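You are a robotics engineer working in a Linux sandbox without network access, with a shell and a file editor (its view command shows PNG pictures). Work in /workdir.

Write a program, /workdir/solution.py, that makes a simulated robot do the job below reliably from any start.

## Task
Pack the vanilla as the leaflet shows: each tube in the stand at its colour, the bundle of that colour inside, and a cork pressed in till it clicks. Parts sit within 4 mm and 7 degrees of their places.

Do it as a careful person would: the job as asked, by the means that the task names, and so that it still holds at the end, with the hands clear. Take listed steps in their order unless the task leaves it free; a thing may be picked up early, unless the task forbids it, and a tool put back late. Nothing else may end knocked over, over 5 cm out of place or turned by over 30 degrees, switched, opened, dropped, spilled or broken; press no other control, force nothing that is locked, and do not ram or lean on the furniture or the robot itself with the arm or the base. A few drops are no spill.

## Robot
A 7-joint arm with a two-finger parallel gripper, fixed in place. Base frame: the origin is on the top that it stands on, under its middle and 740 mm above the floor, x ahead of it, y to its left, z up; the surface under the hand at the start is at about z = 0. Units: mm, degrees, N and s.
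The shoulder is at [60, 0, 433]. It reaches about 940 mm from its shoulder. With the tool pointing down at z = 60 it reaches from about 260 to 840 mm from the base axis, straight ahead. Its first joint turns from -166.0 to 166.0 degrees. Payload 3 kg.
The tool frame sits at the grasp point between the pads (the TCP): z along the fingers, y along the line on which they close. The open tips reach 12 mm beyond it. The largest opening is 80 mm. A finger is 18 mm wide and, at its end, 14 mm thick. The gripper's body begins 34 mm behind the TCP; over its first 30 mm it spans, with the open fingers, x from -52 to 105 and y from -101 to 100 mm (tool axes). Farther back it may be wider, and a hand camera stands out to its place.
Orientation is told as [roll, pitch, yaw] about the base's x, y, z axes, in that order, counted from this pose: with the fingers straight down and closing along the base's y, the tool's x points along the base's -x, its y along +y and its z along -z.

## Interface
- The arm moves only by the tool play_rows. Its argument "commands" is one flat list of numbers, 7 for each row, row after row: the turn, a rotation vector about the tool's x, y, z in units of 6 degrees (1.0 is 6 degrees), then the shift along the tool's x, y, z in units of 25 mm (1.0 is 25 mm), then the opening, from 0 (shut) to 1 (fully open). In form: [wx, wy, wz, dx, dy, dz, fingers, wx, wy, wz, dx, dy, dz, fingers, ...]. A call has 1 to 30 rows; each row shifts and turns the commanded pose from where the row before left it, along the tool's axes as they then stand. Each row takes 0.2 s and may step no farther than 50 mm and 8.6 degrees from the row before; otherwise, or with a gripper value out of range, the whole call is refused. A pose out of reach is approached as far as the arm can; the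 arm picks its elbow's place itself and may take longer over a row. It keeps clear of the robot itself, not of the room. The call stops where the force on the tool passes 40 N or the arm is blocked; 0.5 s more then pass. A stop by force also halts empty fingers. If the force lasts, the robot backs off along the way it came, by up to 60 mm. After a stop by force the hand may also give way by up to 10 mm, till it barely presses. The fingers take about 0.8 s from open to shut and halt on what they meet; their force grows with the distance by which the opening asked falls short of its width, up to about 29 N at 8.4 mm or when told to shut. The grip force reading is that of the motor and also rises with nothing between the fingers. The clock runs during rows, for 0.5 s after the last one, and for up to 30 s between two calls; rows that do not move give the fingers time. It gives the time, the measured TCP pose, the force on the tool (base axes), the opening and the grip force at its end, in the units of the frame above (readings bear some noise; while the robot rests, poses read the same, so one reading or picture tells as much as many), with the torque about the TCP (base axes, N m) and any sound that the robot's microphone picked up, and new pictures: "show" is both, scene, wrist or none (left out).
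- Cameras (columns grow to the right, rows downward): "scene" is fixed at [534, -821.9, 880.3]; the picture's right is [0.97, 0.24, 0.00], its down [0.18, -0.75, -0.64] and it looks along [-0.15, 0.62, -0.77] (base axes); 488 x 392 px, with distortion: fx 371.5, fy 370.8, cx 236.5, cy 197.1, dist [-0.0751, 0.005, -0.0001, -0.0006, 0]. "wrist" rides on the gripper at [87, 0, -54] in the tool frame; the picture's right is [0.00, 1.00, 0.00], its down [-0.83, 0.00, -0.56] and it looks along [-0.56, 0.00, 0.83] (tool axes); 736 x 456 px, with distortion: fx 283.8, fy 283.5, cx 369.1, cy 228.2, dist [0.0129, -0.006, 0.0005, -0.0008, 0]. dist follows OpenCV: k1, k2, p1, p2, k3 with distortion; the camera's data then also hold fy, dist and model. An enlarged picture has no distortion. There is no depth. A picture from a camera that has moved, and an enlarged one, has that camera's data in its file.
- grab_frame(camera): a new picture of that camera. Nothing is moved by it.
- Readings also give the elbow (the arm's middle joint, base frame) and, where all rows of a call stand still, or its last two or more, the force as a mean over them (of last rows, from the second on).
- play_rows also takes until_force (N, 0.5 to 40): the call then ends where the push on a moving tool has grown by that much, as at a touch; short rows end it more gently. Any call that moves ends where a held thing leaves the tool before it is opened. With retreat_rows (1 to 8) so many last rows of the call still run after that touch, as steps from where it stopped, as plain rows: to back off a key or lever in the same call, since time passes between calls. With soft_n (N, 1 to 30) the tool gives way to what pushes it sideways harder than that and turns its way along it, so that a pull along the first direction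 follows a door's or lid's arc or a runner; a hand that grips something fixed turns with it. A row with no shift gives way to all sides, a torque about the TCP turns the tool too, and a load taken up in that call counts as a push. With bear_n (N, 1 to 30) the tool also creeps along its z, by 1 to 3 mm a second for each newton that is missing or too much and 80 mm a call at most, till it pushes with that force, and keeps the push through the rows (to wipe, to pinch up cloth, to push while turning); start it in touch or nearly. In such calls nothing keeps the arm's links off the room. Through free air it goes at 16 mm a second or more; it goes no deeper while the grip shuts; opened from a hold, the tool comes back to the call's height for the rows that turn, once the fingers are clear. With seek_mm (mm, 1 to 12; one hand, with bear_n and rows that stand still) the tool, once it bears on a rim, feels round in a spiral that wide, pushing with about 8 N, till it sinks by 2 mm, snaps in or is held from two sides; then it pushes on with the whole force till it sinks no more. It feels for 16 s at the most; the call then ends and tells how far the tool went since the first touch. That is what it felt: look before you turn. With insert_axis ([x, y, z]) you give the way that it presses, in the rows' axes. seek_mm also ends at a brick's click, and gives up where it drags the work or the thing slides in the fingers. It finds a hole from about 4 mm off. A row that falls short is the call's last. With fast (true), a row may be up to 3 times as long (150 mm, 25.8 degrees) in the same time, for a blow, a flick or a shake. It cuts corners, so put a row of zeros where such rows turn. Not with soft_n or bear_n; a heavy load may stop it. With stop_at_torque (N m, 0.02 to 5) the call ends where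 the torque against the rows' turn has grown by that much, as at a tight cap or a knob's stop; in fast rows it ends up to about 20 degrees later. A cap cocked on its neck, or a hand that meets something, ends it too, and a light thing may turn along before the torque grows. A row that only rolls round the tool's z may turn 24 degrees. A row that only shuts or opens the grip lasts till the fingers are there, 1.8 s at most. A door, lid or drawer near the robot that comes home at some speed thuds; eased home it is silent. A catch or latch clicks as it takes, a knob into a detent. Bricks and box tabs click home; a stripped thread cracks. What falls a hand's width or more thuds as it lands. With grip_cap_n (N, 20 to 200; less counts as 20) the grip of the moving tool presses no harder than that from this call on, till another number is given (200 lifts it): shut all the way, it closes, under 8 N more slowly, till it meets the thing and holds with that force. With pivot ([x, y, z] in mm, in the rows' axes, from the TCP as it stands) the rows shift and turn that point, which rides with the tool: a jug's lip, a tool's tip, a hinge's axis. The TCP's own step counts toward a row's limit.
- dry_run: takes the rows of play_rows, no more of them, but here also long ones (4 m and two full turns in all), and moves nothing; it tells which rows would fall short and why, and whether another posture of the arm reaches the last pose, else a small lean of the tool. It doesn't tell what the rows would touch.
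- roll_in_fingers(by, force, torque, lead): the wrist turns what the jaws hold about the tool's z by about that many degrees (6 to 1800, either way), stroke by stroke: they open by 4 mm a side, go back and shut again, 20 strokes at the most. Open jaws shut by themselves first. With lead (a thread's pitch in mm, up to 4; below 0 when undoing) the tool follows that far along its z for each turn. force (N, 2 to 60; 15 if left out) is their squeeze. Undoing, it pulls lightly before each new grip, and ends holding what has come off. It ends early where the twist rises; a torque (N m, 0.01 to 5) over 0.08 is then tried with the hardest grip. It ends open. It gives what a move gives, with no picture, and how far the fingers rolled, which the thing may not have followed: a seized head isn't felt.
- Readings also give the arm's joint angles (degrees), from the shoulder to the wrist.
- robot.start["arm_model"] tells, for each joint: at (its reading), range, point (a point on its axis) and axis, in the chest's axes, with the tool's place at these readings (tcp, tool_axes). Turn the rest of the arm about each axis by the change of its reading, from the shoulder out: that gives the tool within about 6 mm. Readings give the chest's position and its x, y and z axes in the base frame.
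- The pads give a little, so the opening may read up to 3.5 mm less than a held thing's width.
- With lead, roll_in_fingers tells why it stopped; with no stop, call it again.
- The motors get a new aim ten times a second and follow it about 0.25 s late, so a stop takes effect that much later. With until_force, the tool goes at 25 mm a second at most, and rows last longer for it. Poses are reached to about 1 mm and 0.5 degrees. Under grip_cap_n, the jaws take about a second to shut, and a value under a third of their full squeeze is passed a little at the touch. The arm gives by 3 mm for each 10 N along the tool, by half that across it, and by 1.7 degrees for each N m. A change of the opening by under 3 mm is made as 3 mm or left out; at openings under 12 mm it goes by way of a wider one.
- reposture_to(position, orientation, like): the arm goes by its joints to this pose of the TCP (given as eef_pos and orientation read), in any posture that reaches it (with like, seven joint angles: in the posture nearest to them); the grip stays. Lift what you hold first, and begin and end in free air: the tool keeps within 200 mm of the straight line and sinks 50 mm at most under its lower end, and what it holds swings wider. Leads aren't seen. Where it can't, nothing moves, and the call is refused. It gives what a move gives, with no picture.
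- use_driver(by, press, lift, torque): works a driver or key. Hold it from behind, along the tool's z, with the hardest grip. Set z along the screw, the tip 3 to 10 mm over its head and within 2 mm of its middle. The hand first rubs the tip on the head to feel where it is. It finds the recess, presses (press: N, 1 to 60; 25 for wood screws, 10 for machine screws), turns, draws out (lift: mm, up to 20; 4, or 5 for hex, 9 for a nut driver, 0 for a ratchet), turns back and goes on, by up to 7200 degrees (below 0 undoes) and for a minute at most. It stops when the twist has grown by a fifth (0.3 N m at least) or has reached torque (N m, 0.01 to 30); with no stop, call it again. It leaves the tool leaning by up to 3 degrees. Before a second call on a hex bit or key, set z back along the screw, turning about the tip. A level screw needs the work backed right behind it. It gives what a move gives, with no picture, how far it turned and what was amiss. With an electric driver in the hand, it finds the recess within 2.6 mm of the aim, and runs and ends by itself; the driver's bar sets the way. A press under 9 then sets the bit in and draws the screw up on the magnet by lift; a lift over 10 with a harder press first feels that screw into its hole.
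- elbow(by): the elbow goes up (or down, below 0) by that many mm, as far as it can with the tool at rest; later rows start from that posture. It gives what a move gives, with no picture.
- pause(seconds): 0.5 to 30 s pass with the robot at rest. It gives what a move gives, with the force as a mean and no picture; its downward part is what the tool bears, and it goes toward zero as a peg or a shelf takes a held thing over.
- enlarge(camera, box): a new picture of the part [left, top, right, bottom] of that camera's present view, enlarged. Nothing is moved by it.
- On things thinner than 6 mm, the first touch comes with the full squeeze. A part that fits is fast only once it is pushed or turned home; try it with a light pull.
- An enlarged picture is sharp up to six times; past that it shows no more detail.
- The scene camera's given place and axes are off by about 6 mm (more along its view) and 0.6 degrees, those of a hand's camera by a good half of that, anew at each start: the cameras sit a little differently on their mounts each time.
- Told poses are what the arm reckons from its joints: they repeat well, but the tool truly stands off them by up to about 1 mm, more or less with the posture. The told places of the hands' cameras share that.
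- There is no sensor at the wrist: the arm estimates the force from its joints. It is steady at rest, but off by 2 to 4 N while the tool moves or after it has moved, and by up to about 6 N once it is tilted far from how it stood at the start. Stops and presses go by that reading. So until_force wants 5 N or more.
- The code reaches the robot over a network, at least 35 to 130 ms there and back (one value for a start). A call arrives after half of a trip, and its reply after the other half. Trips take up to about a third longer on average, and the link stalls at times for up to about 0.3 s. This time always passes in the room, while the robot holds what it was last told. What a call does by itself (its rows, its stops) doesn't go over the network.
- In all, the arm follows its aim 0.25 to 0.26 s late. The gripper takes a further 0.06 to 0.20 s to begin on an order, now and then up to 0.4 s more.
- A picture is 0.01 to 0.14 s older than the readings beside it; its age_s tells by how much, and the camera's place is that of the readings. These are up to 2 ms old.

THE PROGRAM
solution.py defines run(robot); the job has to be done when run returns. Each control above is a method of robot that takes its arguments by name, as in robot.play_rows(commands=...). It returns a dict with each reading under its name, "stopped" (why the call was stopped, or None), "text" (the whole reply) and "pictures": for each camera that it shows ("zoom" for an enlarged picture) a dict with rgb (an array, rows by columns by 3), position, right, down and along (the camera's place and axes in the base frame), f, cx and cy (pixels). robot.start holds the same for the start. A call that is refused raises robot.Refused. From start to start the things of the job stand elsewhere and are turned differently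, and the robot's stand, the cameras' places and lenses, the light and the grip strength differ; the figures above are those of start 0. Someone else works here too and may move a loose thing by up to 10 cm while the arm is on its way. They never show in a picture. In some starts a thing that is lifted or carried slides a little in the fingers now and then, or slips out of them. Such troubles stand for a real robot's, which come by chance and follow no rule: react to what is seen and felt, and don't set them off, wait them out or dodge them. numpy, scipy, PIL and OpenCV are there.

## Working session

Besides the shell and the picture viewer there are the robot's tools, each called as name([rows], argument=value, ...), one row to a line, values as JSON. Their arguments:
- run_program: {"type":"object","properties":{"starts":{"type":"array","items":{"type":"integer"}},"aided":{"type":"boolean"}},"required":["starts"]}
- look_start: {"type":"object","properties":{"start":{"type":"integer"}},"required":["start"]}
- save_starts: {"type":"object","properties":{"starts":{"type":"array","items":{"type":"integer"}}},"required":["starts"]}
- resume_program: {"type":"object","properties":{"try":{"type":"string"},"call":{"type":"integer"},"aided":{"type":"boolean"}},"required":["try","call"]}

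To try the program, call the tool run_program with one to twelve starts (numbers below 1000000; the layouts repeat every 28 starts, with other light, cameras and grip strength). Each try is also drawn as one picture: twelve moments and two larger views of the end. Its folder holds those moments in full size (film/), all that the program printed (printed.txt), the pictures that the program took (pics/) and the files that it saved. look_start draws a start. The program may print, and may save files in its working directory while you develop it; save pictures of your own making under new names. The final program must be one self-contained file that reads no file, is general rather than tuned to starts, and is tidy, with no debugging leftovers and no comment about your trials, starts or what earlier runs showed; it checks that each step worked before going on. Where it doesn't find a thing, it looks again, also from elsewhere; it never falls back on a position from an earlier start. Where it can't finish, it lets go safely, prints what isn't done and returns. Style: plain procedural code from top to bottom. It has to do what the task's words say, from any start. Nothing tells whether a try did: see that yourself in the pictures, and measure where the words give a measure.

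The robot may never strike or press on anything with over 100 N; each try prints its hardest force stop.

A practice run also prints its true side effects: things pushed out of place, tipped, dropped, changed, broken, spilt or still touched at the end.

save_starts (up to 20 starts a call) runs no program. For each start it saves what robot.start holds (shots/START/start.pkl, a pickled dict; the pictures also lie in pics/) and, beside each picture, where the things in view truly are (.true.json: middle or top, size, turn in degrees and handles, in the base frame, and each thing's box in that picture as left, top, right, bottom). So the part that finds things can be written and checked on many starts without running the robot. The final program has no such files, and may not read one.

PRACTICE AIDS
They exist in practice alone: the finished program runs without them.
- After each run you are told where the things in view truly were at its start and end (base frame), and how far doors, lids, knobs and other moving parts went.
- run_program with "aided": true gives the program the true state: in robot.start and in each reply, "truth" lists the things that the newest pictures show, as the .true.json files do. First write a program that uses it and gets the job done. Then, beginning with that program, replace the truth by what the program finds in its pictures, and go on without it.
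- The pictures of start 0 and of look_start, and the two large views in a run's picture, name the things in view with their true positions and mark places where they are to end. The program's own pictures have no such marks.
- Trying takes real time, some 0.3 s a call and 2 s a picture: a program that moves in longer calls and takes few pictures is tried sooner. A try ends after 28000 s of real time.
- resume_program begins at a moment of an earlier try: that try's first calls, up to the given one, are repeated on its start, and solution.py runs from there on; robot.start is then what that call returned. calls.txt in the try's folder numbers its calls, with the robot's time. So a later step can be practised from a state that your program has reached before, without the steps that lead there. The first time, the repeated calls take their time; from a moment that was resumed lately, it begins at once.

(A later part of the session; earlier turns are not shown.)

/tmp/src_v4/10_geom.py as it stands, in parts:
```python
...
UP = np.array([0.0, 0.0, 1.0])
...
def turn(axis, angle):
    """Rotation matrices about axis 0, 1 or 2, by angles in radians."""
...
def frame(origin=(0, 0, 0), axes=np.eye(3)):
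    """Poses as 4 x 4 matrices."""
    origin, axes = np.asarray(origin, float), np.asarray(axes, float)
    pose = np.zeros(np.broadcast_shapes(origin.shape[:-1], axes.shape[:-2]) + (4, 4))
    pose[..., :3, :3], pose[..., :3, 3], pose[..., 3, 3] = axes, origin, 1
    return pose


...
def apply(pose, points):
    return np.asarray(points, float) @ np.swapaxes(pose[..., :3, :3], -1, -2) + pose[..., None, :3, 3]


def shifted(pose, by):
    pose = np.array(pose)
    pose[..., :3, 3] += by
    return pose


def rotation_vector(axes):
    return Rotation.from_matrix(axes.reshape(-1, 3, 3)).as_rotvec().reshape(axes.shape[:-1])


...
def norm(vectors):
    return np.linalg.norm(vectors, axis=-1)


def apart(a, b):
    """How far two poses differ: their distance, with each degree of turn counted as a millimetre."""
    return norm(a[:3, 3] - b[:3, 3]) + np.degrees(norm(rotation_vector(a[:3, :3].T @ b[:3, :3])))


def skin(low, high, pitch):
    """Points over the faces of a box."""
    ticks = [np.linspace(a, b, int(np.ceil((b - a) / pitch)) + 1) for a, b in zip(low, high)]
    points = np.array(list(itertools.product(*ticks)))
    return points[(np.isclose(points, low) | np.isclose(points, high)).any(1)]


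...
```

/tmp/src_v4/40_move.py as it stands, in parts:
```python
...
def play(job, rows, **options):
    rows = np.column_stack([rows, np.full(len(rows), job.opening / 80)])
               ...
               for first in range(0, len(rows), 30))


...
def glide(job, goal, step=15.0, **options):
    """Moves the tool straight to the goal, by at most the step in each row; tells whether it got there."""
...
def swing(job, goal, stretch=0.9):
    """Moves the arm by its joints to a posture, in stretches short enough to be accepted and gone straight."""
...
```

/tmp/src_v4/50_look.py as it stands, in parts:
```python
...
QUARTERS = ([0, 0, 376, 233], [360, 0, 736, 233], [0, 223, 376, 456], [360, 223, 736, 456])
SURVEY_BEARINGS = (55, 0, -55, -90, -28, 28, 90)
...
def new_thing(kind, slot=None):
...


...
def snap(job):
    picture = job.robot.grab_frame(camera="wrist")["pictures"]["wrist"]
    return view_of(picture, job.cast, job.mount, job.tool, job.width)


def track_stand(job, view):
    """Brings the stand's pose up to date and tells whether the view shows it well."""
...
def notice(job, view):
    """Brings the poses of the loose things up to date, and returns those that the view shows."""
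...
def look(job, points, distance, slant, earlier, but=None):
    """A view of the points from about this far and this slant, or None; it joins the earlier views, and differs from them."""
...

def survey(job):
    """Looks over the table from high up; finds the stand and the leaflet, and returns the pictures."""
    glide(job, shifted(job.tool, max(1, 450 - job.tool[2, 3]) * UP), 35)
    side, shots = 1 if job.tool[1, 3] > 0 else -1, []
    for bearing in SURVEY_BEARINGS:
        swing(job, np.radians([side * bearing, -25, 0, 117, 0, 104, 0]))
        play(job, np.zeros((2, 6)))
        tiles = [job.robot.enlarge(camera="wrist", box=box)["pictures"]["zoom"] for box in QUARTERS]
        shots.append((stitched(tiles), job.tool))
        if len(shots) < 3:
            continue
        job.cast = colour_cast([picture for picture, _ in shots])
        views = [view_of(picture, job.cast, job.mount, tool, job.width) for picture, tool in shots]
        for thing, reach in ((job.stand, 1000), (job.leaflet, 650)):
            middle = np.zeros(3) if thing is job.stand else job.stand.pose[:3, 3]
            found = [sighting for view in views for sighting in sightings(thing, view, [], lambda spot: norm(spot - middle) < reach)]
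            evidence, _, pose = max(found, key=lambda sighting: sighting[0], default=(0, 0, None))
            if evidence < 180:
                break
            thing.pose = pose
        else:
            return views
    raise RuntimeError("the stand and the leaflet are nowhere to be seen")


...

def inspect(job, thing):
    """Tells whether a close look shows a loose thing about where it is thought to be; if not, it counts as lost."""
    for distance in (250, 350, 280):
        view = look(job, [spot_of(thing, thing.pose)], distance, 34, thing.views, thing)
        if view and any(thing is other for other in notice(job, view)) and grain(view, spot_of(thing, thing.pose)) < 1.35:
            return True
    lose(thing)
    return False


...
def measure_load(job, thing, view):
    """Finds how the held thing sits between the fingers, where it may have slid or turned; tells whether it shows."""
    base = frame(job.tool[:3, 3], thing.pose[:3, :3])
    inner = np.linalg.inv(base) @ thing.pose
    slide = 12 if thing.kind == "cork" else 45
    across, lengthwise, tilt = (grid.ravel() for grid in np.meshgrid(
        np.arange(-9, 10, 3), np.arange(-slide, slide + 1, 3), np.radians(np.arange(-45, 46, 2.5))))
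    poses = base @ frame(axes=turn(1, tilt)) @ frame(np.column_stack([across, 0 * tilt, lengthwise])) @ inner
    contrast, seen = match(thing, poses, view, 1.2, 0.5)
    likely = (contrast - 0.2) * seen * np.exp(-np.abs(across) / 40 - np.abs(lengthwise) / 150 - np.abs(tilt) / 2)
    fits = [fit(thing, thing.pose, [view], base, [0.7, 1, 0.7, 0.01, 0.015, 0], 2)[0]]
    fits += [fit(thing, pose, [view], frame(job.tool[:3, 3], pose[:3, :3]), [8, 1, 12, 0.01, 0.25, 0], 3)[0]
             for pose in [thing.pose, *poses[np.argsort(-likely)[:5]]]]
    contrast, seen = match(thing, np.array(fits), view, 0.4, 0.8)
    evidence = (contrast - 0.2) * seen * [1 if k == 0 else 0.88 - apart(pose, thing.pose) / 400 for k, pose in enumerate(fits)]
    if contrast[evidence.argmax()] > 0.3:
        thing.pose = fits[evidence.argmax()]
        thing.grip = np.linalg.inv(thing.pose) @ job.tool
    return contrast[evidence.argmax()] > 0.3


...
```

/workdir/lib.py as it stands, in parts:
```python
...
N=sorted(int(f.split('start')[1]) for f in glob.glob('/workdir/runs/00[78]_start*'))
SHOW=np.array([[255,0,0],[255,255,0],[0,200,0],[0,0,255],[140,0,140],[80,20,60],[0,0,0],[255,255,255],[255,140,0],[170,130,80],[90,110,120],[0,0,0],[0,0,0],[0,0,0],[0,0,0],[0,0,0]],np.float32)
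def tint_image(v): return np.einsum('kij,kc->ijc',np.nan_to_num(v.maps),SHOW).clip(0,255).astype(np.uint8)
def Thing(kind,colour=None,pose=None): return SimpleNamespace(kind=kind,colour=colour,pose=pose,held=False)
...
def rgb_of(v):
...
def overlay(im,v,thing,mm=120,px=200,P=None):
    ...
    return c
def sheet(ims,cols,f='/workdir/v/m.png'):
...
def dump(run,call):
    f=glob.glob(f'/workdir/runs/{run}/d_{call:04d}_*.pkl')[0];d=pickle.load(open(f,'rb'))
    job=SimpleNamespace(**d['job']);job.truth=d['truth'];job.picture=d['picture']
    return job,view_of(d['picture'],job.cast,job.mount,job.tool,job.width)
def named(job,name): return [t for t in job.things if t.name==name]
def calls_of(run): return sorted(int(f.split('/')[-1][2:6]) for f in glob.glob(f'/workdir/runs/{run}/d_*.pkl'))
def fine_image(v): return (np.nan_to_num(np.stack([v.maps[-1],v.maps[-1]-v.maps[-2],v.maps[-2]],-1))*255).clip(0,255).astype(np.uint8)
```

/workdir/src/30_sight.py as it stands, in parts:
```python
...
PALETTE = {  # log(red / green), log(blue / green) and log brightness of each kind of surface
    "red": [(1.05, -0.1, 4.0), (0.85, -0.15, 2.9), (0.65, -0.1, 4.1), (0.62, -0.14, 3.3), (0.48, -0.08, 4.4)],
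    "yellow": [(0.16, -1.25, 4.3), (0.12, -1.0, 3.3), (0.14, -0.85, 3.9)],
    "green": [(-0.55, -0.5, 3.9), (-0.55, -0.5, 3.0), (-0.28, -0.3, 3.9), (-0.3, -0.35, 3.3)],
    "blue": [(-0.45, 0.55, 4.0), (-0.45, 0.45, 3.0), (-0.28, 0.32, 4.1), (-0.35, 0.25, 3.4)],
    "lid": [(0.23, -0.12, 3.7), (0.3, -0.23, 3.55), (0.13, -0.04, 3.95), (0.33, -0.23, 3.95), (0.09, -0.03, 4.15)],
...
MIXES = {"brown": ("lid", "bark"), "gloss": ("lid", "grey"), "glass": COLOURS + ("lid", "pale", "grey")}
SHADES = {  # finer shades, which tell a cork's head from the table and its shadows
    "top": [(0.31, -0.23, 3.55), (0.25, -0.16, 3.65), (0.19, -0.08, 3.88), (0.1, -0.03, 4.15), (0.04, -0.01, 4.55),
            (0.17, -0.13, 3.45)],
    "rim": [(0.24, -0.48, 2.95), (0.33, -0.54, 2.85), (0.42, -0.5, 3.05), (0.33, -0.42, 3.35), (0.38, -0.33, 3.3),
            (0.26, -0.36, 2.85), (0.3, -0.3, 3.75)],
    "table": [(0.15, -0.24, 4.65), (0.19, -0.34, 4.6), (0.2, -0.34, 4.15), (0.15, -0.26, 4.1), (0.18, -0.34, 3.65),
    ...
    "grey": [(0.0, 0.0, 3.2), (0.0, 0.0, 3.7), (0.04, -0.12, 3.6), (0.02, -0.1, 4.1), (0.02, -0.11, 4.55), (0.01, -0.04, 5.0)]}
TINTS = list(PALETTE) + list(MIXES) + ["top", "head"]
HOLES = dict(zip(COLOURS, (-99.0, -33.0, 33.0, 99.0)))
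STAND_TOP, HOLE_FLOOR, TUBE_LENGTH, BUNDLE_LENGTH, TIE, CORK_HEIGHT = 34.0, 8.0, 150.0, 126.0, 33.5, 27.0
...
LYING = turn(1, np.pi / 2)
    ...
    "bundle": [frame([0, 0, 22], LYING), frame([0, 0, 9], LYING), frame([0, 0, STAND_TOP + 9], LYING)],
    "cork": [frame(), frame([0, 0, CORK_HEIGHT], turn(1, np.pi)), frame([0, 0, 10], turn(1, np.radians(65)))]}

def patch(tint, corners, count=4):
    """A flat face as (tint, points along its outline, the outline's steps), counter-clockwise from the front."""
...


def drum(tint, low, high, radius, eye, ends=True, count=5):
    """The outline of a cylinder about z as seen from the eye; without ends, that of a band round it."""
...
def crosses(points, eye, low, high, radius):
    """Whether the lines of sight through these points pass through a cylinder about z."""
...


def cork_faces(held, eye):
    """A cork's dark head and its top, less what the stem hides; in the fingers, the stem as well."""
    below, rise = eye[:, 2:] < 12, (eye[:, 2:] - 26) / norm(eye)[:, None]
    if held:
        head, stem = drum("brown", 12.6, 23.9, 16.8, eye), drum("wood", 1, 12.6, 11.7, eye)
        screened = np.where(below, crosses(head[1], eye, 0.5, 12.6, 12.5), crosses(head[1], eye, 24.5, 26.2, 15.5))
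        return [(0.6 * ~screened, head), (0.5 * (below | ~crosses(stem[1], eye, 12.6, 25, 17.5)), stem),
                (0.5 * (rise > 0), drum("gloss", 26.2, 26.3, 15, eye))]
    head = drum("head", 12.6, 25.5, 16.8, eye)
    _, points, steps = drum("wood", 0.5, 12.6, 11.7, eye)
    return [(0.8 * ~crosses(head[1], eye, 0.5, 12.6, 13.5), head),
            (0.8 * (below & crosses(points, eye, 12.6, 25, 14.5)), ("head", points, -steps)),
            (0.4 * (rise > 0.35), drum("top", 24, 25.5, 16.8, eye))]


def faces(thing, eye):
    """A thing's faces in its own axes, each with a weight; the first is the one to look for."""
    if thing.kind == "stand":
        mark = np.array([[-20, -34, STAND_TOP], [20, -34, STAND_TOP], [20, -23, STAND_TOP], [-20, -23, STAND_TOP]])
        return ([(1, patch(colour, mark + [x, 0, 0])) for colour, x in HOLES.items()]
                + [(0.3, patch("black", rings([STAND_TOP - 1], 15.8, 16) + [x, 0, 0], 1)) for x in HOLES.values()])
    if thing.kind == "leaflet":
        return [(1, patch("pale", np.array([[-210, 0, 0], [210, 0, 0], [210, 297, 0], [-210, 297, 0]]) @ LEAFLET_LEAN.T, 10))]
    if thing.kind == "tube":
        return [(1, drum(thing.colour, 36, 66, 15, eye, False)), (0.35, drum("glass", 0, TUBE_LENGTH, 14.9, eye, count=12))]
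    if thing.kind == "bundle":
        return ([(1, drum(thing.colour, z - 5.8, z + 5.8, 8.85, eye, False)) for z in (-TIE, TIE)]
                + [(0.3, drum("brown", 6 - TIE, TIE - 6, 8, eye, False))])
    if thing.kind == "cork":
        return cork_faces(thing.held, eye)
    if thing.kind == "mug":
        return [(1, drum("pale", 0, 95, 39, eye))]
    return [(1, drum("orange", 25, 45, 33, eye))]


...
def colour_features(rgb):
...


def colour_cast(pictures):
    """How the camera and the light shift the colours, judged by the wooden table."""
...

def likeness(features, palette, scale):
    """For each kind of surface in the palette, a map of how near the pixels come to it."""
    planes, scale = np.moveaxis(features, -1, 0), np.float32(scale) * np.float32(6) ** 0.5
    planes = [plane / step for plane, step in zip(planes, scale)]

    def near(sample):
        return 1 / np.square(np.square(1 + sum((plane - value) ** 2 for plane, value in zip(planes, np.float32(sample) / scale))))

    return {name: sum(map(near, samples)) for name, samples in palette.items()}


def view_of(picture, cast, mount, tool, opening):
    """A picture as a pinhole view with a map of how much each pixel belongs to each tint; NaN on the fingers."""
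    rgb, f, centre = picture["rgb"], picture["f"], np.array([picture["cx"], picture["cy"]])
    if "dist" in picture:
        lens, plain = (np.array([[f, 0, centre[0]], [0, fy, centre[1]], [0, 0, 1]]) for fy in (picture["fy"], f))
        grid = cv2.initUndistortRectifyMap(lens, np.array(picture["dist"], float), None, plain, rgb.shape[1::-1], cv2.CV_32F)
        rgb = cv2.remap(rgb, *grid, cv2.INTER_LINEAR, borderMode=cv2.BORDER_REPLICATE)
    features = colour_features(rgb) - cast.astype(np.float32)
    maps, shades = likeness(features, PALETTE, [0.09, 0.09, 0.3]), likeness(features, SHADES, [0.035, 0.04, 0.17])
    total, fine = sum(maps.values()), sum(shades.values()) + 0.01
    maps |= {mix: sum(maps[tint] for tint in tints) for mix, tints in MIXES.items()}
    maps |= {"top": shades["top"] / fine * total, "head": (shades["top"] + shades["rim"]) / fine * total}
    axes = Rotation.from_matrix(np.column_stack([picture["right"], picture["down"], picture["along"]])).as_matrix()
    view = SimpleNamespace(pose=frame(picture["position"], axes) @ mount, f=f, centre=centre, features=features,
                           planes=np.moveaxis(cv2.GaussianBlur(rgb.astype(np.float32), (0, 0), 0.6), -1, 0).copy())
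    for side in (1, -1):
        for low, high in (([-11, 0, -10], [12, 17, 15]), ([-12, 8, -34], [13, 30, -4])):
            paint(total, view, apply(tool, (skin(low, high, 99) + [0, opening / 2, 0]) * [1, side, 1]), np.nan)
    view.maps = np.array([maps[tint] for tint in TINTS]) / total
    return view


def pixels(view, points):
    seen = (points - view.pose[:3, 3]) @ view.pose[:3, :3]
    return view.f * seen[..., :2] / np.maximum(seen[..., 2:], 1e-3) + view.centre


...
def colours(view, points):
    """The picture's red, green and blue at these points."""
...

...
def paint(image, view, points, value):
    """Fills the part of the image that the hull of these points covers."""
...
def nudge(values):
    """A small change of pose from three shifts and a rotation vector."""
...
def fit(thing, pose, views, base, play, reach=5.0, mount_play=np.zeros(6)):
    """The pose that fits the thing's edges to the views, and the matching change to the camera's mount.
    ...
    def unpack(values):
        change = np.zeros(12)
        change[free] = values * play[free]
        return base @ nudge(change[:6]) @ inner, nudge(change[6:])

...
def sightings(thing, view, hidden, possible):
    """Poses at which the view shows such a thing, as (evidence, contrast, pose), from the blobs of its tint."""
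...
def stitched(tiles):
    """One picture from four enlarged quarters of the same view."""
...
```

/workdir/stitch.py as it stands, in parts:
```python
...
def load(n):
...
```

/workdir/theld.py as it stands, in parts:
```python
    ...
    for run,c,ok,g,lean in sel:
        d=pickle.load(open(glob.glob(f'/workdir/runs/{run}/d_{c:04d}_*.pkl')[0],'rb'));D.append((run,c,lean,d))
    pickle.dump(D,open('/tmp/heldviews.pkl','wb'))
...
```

View /workdir/v/m.png

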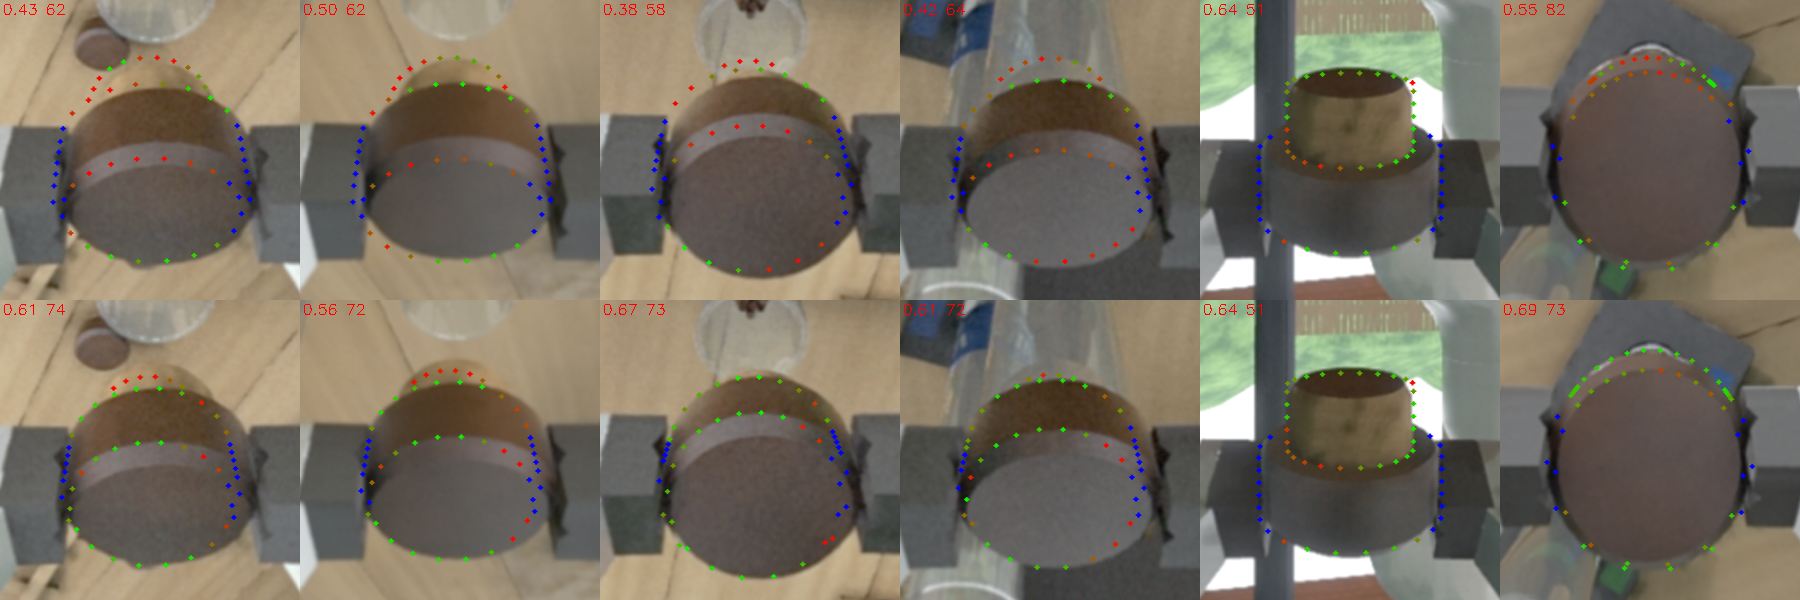

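```bash
cd /workdir; export OMP_NUM_THREADS=1 OPENBLAS_NUM_THREADS=1; python3 - <<'E'
p='/workdir/src/30_sight.py';s=open(p).read()
a=s.index('    if held:\n        head, stem');b=s.index('    head = drum("head"')
new='''    if held:
        band, head, stem = (drum(*part, eye, ends) for *part, ends in (
            ("brown", 12.6, 23.9, 16.8, False), ("brown", 12.6, 23.9, 16.8, True), ("wood", 0.6, 12.6, 11.6, True)))
        underside = below & ~crosses(head[1], eye, 0.5, 12.6, 12.5)
        return [(0.6 * ~below, band), (0.6 * underside, head), (0.5 * (rise > 0), drum("gloss", 26.2, 26.3, 15, eye)),
                (0.5 * (below | ~crosses(stem[1], eye, 12.6, 25, 17.5)), stem)]
'''
open(p,'w').write(s[:a]+new+s[b:])
p='/workdir/src/50_look.py';s=open(p).read()
s=s.replace("[0.7, 1, 0.7, 0.01, 0.015, 0], 2)[0]]","[0.7, 1.5, 0.7, 0.01, 0.015, 0], 3)[0]]")
open(p,'w').write(s)
E
timeout 280 python3 theld.py 1 > /tmp/new.txt & sleep 20; timeout 280 python3 theld.py 0; wait; echo jig; cat /tmp/new.txt
```

```text
-180 -110 14 pos med/90/max [1.  1.4 3.2] tilt [0.6 2.  3.9] ok 1.0
-110 -35 22 pos med/90/max [ 4.3  7.2 18.1] tilt [  4.4  94.4 146.1] ok 1.0
-35 -8 14 pos med/90/max [0.8 2.5 2.8] tilt [0.6 1.6 2.2] ok 1.0
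-8 8 26 pos med/90/max [0.8 1.8 2.9] tilt [0.2 0.8 0.9] ok 1.0
8 30 5 pos med/90/max [1.  3.  3.5] tilt [0.4 0.9 0.9] ok 1.0
30 90 14 pos med/90/max [4.3 4.7 4.8] tilt [ 1.7 36.8 48.1] ok 1.0
jig
-180 -110 14 pos med/90/max [1.2 2.8 6.1] tilt [ 1.4  3.8 12.9] ok 1.0
-110 -35 22 pos med/90/max [ 3.8  7.2 13.9] tilt [  4.1 112.8 152.5] ok 1.0
-35 -8 14 pos med/90/max [1.5 2.7 5.2] tilt [ 0.7  2.  13.9] ok 1.0
-8 8 26 pos med/90/max [1.3 2.2 3.2] tilt [0.7 1.4 2.4] ok 1.0
8 30 5 pos med/90/max [1.8 3.8 4.7] tilt [1.1 1.6 1.7] ok 1.0
30 90 14 pos med/90/max [ 5.4  9.6 12.9] tilt [ 1.6  6.  48.4] ok 1.0
```

View /workdir/v/m.png

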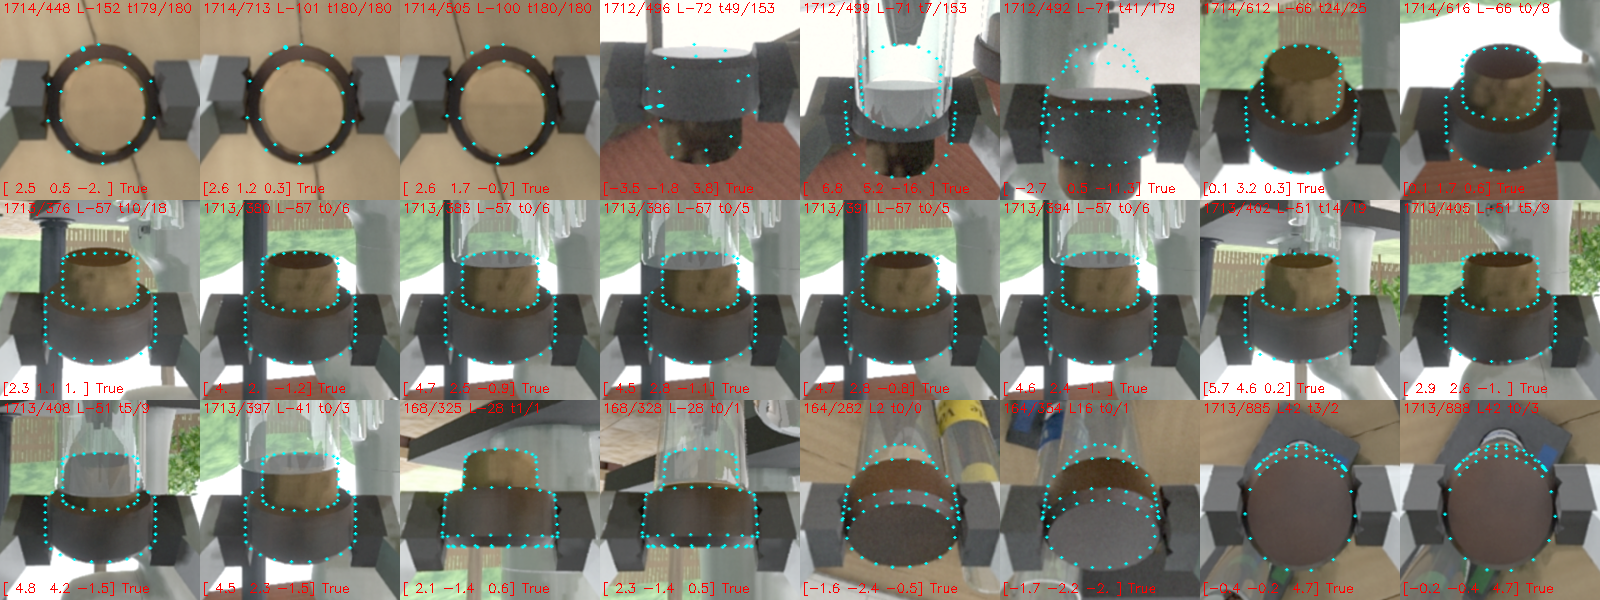

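```bash
cd /workdir; export OMP_NUM_THREADS=1 OPENBLAS_NUM_THREADS=1; cat > /tmp/e.py <<'E'
import sys; sys.path.insert(0,'/workdir')
from lib import *
import collections
D=pickle.load(open('/tmp/heldviews.pkl','rb'));R=collections.defaultdict(list);M={}
for run,c,lean,d in D:
    if len(R[run])>7 or lean<-110 and len(R[run])>3: continue
    job=SimpleNamespace(**d['job']);v=view_of(d['picture'],job.cast,job.mount,job.tool,job.width)
    th=[t for t in job.things if t.held][0]
    P=apply(th.pose,[[0,0,13.5]])[0];T=[t for t in d['truth'] if 'cork' in t['name']]
    t=min(T,key=lambda t:norm(np.array(t['centre'])-P)) if T else None
    if t is None or norm(np.array(t['centre'])-P)>8 or abs(np.degrees(np.arccos(th.pose[2,2].clip(-1,1)))-t['tilt'])>6: continue
    pose=shifted(th.pose,np.array(t['centre'])-P)
    pose=fit(th,pose,[v],frame(t['centre'],pose[:3,:3]),[8,8,8,.01,.03,0],3)[0]
    e=(apply(pose,[[0,0,13.5]])[0]-t['centre'])@v.pose[:3,:3]
    R[run].append(e);M[run]=job.mount
for r in R:
    if R[r]: print(r,len(R[r]),'err in cam axes',np.median(R[r],0).round(1),'sd',np.std(R[r],0).round(1),'mount',M[r][:3,3].round(1),np.degrees(rotation_vector(M[r][:3,:3])).round(2))
E
python3 /tmp/e.py
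```

```text
016_start1 6 err in cam axes [-0.1  0.5 -0.1] sd [0.7 0.3 0.5] mount [ 2.7 -1.9  3.3] [0.05 0.18 0.  ]
016_start19 8 err in cam axes [-0.2  0.3  0.6] sd [0.5 0.4 0.3] mount [-0.5  1.   2.2] [-0.14 -0.35 -0.13]
016_start4 8 err in cam axes [ 2.5 -0.4 -0.1] sd [0.5 0.6 0.3] mount [0.6 4.3 0.8] [-0.19 -0.27  0.37]
016_start5 6 err in cam axes [ 0.1 -0.1 -0.2] sd [0.5 0.4 0.5] mount [-1.8  2.3  1.5] [-0.37  0.1   0.01]
016_start6 8 err in cam axes [-0.5 -0.2  0.1] sd [0.3 0.4 0.2] mount [ 2.4 -1.2 -1.6] [ 0.12 -0.13 -0.05]
016_start7 8 err in cam axes [ 0.2 -0.   0.1] sd [0.5 0.3 0.2] mount [ 2.7  1.  -2.5] [-0.06  0.11  0.07]
016_start8 4 err in cam axes [-0.9 -0.2 -2.3] sd [0.1 0.4 0.4] mount [ 1.1 -0.5  4.3] [ 0.07  0.08 -0.12]
016_start9 8 err in cam axes [0.2 0.4 0.1] sd [0.8 0.4 0.3] mount [ 2.6 -0.7 -6. ] [-0.04  0.32  0.03]
017_start10 4 err in cam axes [-0.1 -0.1 -0.7] sd [0.4 0.3 0.3] mount [-0.2  0.5  6.8] [-0.02  0.02 -0.06]
017_start12 8 err in cam axes [0.4 0.2 0.3] sd [0.4 0.3 0.6] mount [-0.2  0.5  1.8] [-0.1   0.1  -0.11]
017_start13 8 err in cam axes [-0.4 -0.7 -3.7] sd [0.5 0.4 2. ] mount [ 0.5 -0.5 -4.7] [0.   0.17 0.03]
017_start14 8 err in cam axes [ 1.  -0.1  0.5] sd [1.1 0.8 0.3] mount [-2.2  0.1  3.4] [-0.11 -0.11 -0.1 ]
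017_start17 6 err in cam axes [-0.2  0.1  0.1] sd [0.4 0.4 0.4] mount [ 1.9 -1.7  2.5] [ 0.03 -0.06 -0.1 ]
017_start20 8 err in cam axes [ 1.8  0.3 -0.3] sd [0.9 0.4 0.5] mount [-2.5 -0.1 -0.5] [-0.04 -0.01  0.06]
```

```bash
cd /workdir; export OMP_NUM_THREADS=1 OPENBLAS_NUM_THREADS=1; cat > /tmp/f.py <<'E'
import sys; sys.path.insert(0,'/workdir')
from lib import *
# rectify the finger region onto the plane x=+9 of the tool, using the calibrated mount
ims=[]
for run in ('016_start6','016_start7','017_start17','016_start4'):
    cs=calls_of(run)
    mount=dump(run,cs[6])[0].mount
    acc=[]
    for c in cs[:3]:
        d=pickle.load(open(glob.glob(f'/workdir/runs/{run}/d_{c:04d}_*.pkl')[0],'rb'));job=SimpleNamespace(**d['job'])
        v=view_of(d['picture'],job.cast,mount,job.tool,job.width)
        yy,zz=np.meshgrid(np.arange(30,75,.1),np.arange(22,-28,-.1))
        P=apply(job.tool,np.stack([9+0*yy,yy,zz],-1).reshape(-1,3))
        acc.append(colours(v,P).reshape(*yy.shape,3))
    im=(255*(np.mean(acc,0)/255)**.6).astype(np.uint8).copy()
    for k in range(0,500,50):
        for j in range(0,450,50): cv2.circle(im,(j,k+20),1,(255,0,0),-1)
    cv2.putText(im,f'{run} w{job.width}',(2,12),0,.5,(255,0,0));ims.append(im)
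sheet(ims,4)
E
python3 /tmp/f.py
```

```text
(no output)
```

View /workdir/v/m.png

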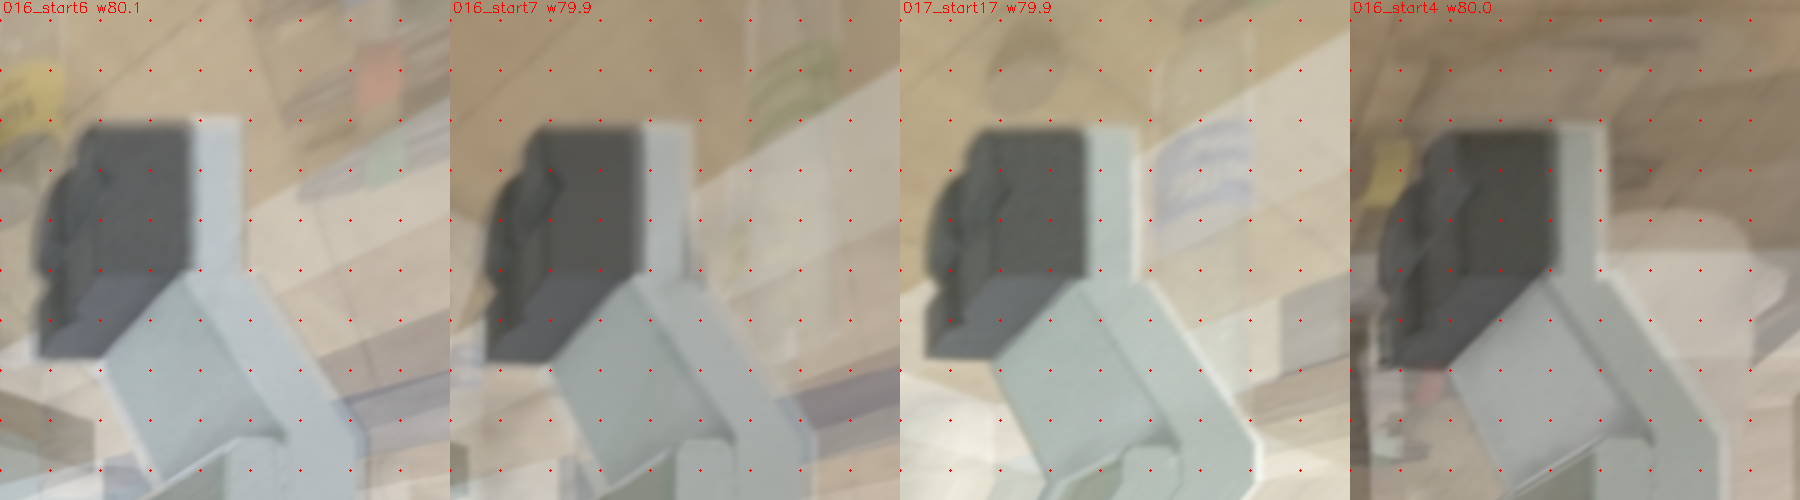

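```bash
cd /workdir; export OMP_NUM_THREADS=1 OPENBLAS_NUM_THREADS=1; python3 - <<'E'
p='/workdir/src/30_sight.py';s=open(p).read()
s=s.replace('''TINTS = list(PALETTE) + list(MIXES) + ["top", "head"]
''','''TINTS = list(PALETTE) + list(MIXES) + ["top", "head", "dark"]
PAD = np.array([[-8.5, 41, -5.5], [-8.5, 49, -5.5], [9, 49, -5.5], [9, 49, 9.5], [9, 41, 9.5]])  # of a fully open finger
PIVOT = frame([0, 42, 93])  # the TCP in the wrist camera's axes
''')
s=s.replace('''    if thing.kind == "mug":
        return [(1, drum("pale"''','''    if thing.kind == "pads":
        return [(np.arange(20) < 16, patch("dark", corners)) for corners in (PAD[::-1], PAD * [1, -1, 1])]
    if thing.kind == "mug":
        return [(1, drum("pale"''')
s=s.replace('''    view.maps = np.array([maps[tint] for tint in TINTS]) / total
''','''    view.maps = np.array([maps.pop(tint) / total for tint in TINTS[:-1]] + [np.clip(4.2 - features[..., 2], 0, 1)])
''')
s=s.replace("return base @ nudge(change[:6]) @ inner, nudge(change[6:])","return base @ nudge(change[:6]) @ inner, PIVOT @ nudge(change[6:]) @ np.linalg.inv(PIVOT)")
open(p,'w').write(s)
p='/workdir/lib.py';s=open(p).read()
s=s.replace(",[0,0,0]],np.float32)",",[0,0,0],[0,0,0]],np.float32)").replace("v.maps[-1],v.maps[-1]-v.maps[-2],v.maps[-2]","v.maps[-2],v.maps[-2]-v.maps[-3],v.maps[-3]")
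open(p,'w').write(s)
E
cat > /tmp/g.py <<'E'
import sys; sys.path.insert(0,'/workdir')
from lib import *
import lib
res={'016_start1':[-.1,.5,-.1],'016_start19':[-.2,.3,.6],'016_start4':[2.5,-.4,-.1],'016_start5':[.1,-.1,-.2],'016_start6':[-.5,-.2,.1],'016_start7':[.2,0,.1],'016_start8':[-.9,-.2,-2.3],'016_start9':[.2,.4,.1],'017_start10':[-.1,-.1,-.7],'017_start12':[.4,.2,.3],'017_start13':[-.4,-.7,-3.7],'017_start14':[1,-.1,.5],'017_start17':[-.2,.1,.1],'017_start20':[1.8,.3,-.3]}
pads=Thing('pads');E=[];ims=[]
for run,e in res.items():
    cs=calls_of(run);mount=dump(run,cs[6])[0].mount
    true=(np.linalg.inv(PIVOT)@mount@PIVOT)[:3,3]-e;S=[]
    for c in cs[:3]:
        job,v=dump(run,c)
        m=fit(pads,job.tool,[v],job.tool,np.zeros(6),5,[4,4,4,0,0,0])[1];S.append(m[:3,3])
    v.pose=v.pose@m;pads.pose=job.tool
    ims.append(overlay(rgb_of(v),v,pads,50,200,apply(job.tool,[[0,45,0]])[0]))
    print(run,true.round(1),np.median(S,0).round(1),'diff',(np.median(S,0)-true).round(1),'spread',np.ptp(S,axis=0).round(1));E.append(np.median(S,0)-true)
print(np.median(E,0),np.std(E,0));sheet(ims,7)
E
python3 /tmp/g.py
```

```text
016_start1 [ 3.1 -2.4  3.4] [0. 0. 0.] diff [-3.1  2.4 -3.4] spread [0. 0. 0.]
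016_start19 [-0.8  1.   1.5] [0. 0. 0.] diff [ 0.8 -1.  -1.5] spread [0. 0. 0.]
016_start4 [-2.6  5.   0.8] [0. 0. 0.] diff [ 2.6 -5.  -0.8] spread [0. 0. 0.]
016_start5 [-1.7  3.   1.4] [0. 0. 0.] diff [ 1.7 -3.  -1.4] spread [0. 0. 0.]
016_start6 [ 2.7 -1.2 -1.7] [0. 0. 0.] diff [-2.7  1.2  1.7] spread [0. 0. 0.]
016_start7 [ 2.6  1.  -2.7] [0. 0. 0.] diff [-2.6 -1.   2.7] spread [0. 0. 0.]
016_start8 [ 2.2 -0.4  6.7] [0. 0. 0.] diff [-2.2  0.4 -6.7] spread [0.  2.1 1.4]
016_start9 [ 2.9 -1.  -6.2] [0. 0. 0.] diff [-2.9  1.   6.2] spread [0. 0. 0.]
017_start10 [-0.   0.6  7.5] [0. 0. 0.] diff [ 0.  -0.6 -7.5] spread [0. 0. 0.]
017_start12 [-0.3  0.4  1.4] [0. 0. 0.] diff [ 0.3 -0.4 -1.4] spread [0. 0. 0.]
017_start13 [ 1.1  0.2 -0.9] [0. 0. 0.] diff [-1.1 -0.2  0.9] spread [0. 0. 0.]
017_start14 [-3.3  0.4  2.9] [0. 0. 0.] diff [ 3.3 -0.4 -2.9] spread [0. 0. 0.]
017_start17 [ 2.  -1.9  2.4] [0. 0. 0.] diff [-2.   1.9 -2.4] spread [0. 0. 0.]
017_start20 [-4.4 -0.3 -0.2] [0. 0. 0.] diff [4.4 0.3 0.2] spread [0. 0. 0.]
[-0.54803825 -0.27983077 -1.37858508] [2.42379517 1.84987466 3.404822  ]
```

View /workdir/v/m.png

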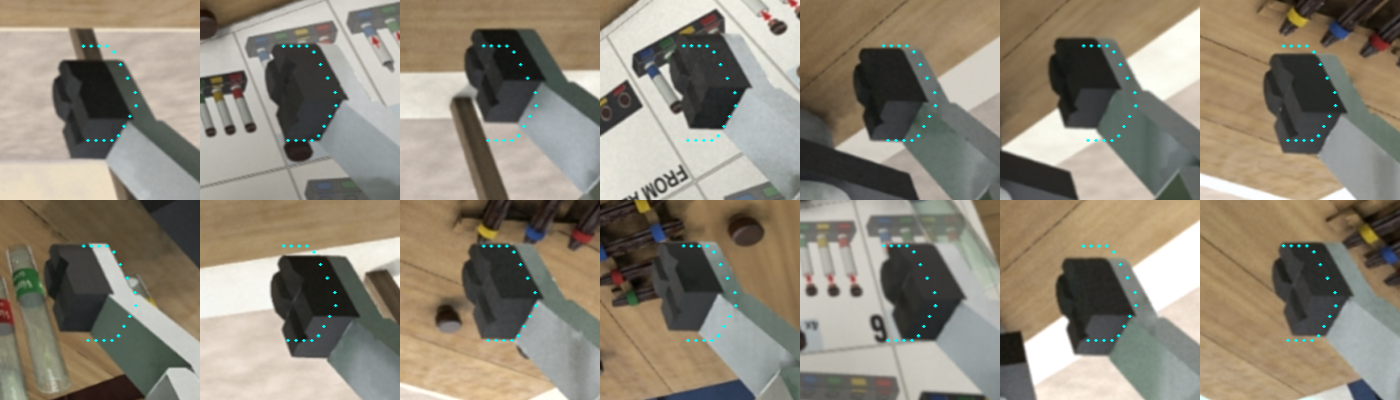

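```bash
cd /workdir; export OMP_NUM_THREADS=1 OPENBLAS_NUM_THREADS=1; python3 - <<'E'
p='/workdir/src/30_sight.py';s=open(p).read()
a=s.index('def view_of');b=s.index('def pixels')
new='''def view_of(picture, cast, mount):
    """A picture as a pinhole view with a map of how much each pixel belongs to each tint."""
    rgb, f, centre = picture["rgb"], picture["f"], np.array([picture["cx"], picture["cy"]])
    if "dist" in picture:
        lens, plain = (np.array([[f, 0, centre[0]], [0, fy, centre[1]], [0, 0, 1]]) for fy in (picture["fy"], f))
        grid = cv2.initUndistortRectifyMap(lens, np.array(picture["dist"], float), None, plain, rgb.shape[1::-1], cv2.CV_32F)
        rgb = cv2.remap(rgb, *grid, cv2.INTER_LINEAR, borderMode=cv2.BORDER_REPLICATE)
    features = colour_features(rgb) - cast.astype(np.float32)
    coarse, fine = likeness(features, PALETTE, [0.09, 0.09, 0.3], 0), likeness(features, SHADES, [0.035, 0.04, 0.17], 0.01)
    maps = np.array([*coarse.values(), *(sum(coarse[tint] for tint in mix) for mix in MIXES.values()),
                     fine["top"], fine["top"] + fine["rim"], np.clip(4.2 - features[..., 2], 0, 1)])
    axes = Rotation.from_matrix(np.column_stack([picture["right"], picture["down"], picture["along"]])).as_matrix()
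    return SimpleNamespace(pose=frame(picture["position"], axes) @ mount, f=f, centre=centre, features=features, maps=maps,
                           planes=np.moveaxis(cv2.GaussianBlur(rgb.astype(np.float32), (0, 0), 0.6), -1, 0).copy())


def less_fingers(view, tool, opening):
    """The view with NaN in its maps where the fingers are."""
    mask = np.zeros_like(view.maps[0])
    for side, (low, high) in itertools.product((1, -1), (([-11, 0, -10], [12, 17, 15]), ([-12, 8, -34], [13, 30, -4]))):
        paint(mask, view, apply(tool, (skin(low, high, 99) + [0, opening / 2, 0]) * [1, side, 1]), np.nan)
    view.maps += mask
    return view


'''
s=s[:a]+new+s[b:]
a=s.index('def likeness');b=s.index('def view_of')
new='''def likeness(features, palette, scale, other):
    """For each kind of surface in the palette, a map of its share in the pixels; other weighs for all that is not in it."""
    planes, scale = np.moveaxis(features, -1, 0), np.float32(scale) * np.float32(6) ** 0.5
    planes = [plane / step for plane, step in zip(planes, scale)]

    def near(sample):
        return 1 / np.square(np.square(1 + sum((plane - value) ** 2 for plane, value in zip(planes, np.float32(sample) / scale))))

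    maps = np.array([sum(map(near, samples)) for samples in palette.values()])
    maps /= maps.sum(0) + other
    return dict(zip(palette, maps))


'''
s=s[:a]+new+s[b:]
s=s.replace('''    "cork": [frame(), frame([0, 0, CORK_HEIGHT], turn(1, np.pi)), frame([0, 0, 10], turn(1, np.radians(65)))]}''',
'''    "cork": [frame(), frame([0, 0, CORK_HEIGHT], turn(1, np.pi)), frame([0, 0, 10], turn(1, np.radians(65))),
             frame([0, 0, 17], LYING)]}''')
open(p,'w').write(s)

p='/workdir/src/50_look.py';s=open(p).read()
s=s.replace("    return view_of(picture, job.cast, job.mount, job.tool, job.width)\n","    return less_fingers(view_of(picture, job.cast, job.mount), job.tool, job.width)\n")
a=s.index('def survey');b=s.index('def inspect')
new='''def most_evident(found, middle, reach):
    """The pose of the best sighting within reach of a point; None if none is beyond doubt."""
    sure = [sighting for sighting in found if sighting[0] > 180 and norm(sighting[2][:3, 3] - middle) < reach]
    return max(sure, key=lambda sighting: sighting[0])[2] if sure else None


def survey(job):
    """Looks over the table from high up for the stand and the leaflet, and returns the pictures.

    The finger pads in them tell how far the camera sits from its told place."""
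    glide(job, shifted(job.tool, max(1, 450 - job.tool[2, 3]) * UP), 35)
    side, shots, shifts, stands, leaflets = 1 if job.tool[1, 3] > 0 else -1, [], [], [], []
    for bearing in SURVEY_BEARINGS:
        swing(job, np.radians([side * bearing, -25, 0, 117, 0, 104, 0]))
        play(job, np.zeros((2, 6)))
        tiles = [job.robot.enlarge(camera="wrist", box=box)["pictures"]["zoom"] for box in QUARTERS]
        shots.append((stitched(tiles), job.tool))
        if len(shots) < 3:
            continue
        job.cast = colour_cast([picture for picture, _ in shots])
        for picture, tool in shots[len(shifts):]:
            view = view_of(picture, job.cast, np.eye(4))
            shifts.append(fit(new_thing("pads"), tool, [view], tool, np.zeros(6), 6, [4, 4, 4, 0, 0, 0])[1][:3, 3])
            job.mount = frame(np.median(shifts, 0))
            view.pose = view.pose @ job.mount
            stands += sightings(job.stand, less_fingers(view, tool, job.width), [], lambda spot: norm(spot) < 1000)
            leaflets += sightings(job.leaflet, view, [], lambda spot: norm(spot) < 1500)
        job.stand.pose = most_evident(stands, np.zeros(3), 1000)
        job.leaflet.pose = None if job.stand.pose is None else most_evident(leaflets, job.stand.pose[:3, 3], 650)
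        if job.leaflet.pose is not None:
            return shots
    raise RuntimeError("the stand and the leaflet are nowhere to be seen")


def calibrate(job, shots):
    """Finds how the wrist camera is turned on its mount from three sides of the stand, and takes stock of all the views."""
    sides, earlier = [], []
    for distance in (330, 250, 290, 330, 290, 330):
        view = look(job, apply(job.stand.pose, [[0, -15, STAND_TOP]]), distance, 26, earlier)
        before = job.stand.pose
        if view and track_stand(job, view):
            sides = sides + [view] if apart(before, job.stand.pose) < 25 else [view]
        if len(sides) == 3:
            break
    else:
        raise RuntimeError("the stand can't be seen from close by")
    stand = job.stand
    stand.pose, change = fit(stand, stand.pose, sides, stand.pose, [20, 20, 0, 0, 0, 0.3], 8, [0.2] * 3 + [0.007] * 3)
    job.mount = job.mount @ change
    for picture, tool in shots:
        notice(job, less_fingers(view_of(picture, job.cast, job.mount), tool, job.width))
    for view in sides:
        view.pose = view.pose @ change
        notice(job, view)


'''
s=s[:a]+new+s[b:]
open(p,'w').write(s)
p='/workdir/lib.py';s=open(p).read()
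s=s.replace("return job,view_of(d['picture'],job.cast,job.mount,job.tool,job.width)","return job,less_fingers(view_of(d['picture'],job.cast,job.mount),job.tool,job.width)")
s+='''
def shots_of(run):
    import json
    from PIL import Image
    fs=sorted(glob.glob(f'/workdir/runs/{run}/pics/*_zoom.json'));T=[]
    for f in fs:
        j=json.load(open(f));j['rgb']=np.array(Image.open(f[:-4]+'png').convert('RGB'));T.append(j)
    return [stitched(T[k:k+4]) for k in range(0,len(T)-3,4)]
'''
open(p,'w').write(s)
for p in ('/workdir/theld.py','/tmp/e.py'):
    s=open(p).read();s=s.replace("view_of(d['picture'],job.cast,job.mount,job.tool,job.width)","less_fingers(view_of(d['picture'],job.cast,job.mount),job.tool,job.width)");open(p,'w').write(s)
E
cat runs/017_start17/pics/004_zoom.json; echo; cat > /tmp/g.py <<'E'
import sys; sys.path.insert(0,'/workdir')
from lib import *
res={'016_start1':[-.1,.5,-.1],'016_start19':[-.2,.3,.6],'016_start4':[2.5,-.4,-.1],'016_start5':[.1,-.1,-.2],'016_start6':[-.5,-.2,.1],'016_start7':[.2,0,.1],'016_start8':[-.9,-.2,-2.3],'016_start9':[.2,.4,.1],'017_start10':[-.1,-.1,-.7],'017_start12':[.4,.2,.3],'017_start13':[-.4,-.7,-3.7],'017_start14':[1,-.1,.5],'017_start17':[-.2,.1,.1],'017_start20':[1.8,.3,-.3]}
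pads=Thing('pads');E=[];ims=[]
for run,e in res.items():
    cs=calls_of(run);mount=dump(run,cs[6])[0].mount
    true=(np.linalg.inv(PIVOT)@mount@PIVOT)[:3,3]-e;S=[]
    job,v=dump(run,cs[0]);cam=np.linalg.inv(job.tool)@v.pose
    for pic in shots_of(run):
        v=view_of(pic,job.cast,np.eye(4));tool=v.pose@np.linalg.inv(cam)
        m=fit(pads,tool,[v],tool,np.zeros(6),6,[4,4,4,0,0,0])[1];S.append(m[:3,3])
    v.pose=v.pose@m;pads.pose=tool
    ims.append(overlay(rgb_of(v),v,pads,50,200,apply(tool,[[0,45,0]])[0]))
    print(run,true.round(1),np.median(S,0).round(1),'diff',(np.median(S,0)-true).round(1),'spread',np.ptp(S,axis=0).round(1));E.append(np.median(S,0)-true)
print(np.median(E,0),np.std(E,0));sheet(ims,7)
E
python3 /tmp/g.py
```

```text
{"position": [223.9, -234.4, 675.6], "right": [0.8191, 0.5736, 0.0002], "down": [0.5446, -0.778, 0.3133], "along": [0.1799, -0.2566, -0.9496], "f": 551.2, "cx": 719.6, "cy": 444.9, "age_s": 0.025}
016_start1 [ 3.1 -2.4  3.4] [ 0.1  1.9 -0.5] diff [-3.   4.3 -3.9] spread [5.6 3.6 4.9]
016_start19 [-0.8  1.   1.5] [ 2.3  5.7 -2.2] diff [ 3.1  4.7 -3.7] spread [8.1 4.4 6.6]
016_start4 [-2.6  5.   0.8] [ 4.9  2.7 -2.6] diff [ 7.5 -2.4 -3.4] spread [0.3 3.1 4.4]
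016_start5 [-1.7  3.   1.4] [ 0.5  7.1 -1.3] diff [ 2.3  4.1 -2.7] spread [5.6 7.3 1.7]
016_start6 [ 2.7 -1.2 -1.7] [-0.6  0.5 -1.3] diff [-3.4  1.6  0.4] spread [6.1 9.9 5.8]
016_start7 [ 2.6  1.  -2.7] [-0.7  2.1  0.7] diff [-3.3  1.1  3.3] spread [5.1 6.5 3.5]
016_start8 [ 2.2 -0.4  6.7] [-0.2  6.5  1. ] diff [-2.4  7.  -5.7] spread [6.  4.3 4.1]
016_start9 [ 2.9 -1.  -6.2] [ 3.5  1.6 -3.1] diff [0.6 2.6 3. ] spread [ 8.4 11.5 12.5]
017_start10 [-0.   0.6  7.5] [ 3.6 -1.   2.1] diff [ 3.6 -1.6 -5.4] spread [10.2  7.8  4.6]
017_start12 [-0.3  0.4  1.4] [-0.6  9.  -0.3] diff [-0.2  8.5 -1.7] spread [1.5 1.3 2.2]
017_start13 [ 1.1  0.2 -0.9] [1.4 2.7 4.4] diff [0.3 2.6 5.3] spread [0.2 0.5 0.7]
017_start14 [-3.3  0.4  2.9] [ 3.4  1.8 -0.6] diff [ 6.6  1.5 -3.4] spread [2.8 5.8 3.4]
017_start17 [ 2.  -1.9  2.4] [1.9 3.2 2.5] diff [-0.1  5.1  0. ] spread [5.8 4.3 3.9]
017_start20 [-4.4 -0.3 -0.2] [ 3.9 -0.5 -4.3] diff [ 8.3 -0.1 -4.1] spread [2.6 4.2 1.2]
[ 0.43255624  2.59848062 -3.05723422] [3.83571026 2.9660296  3.32694197]
```

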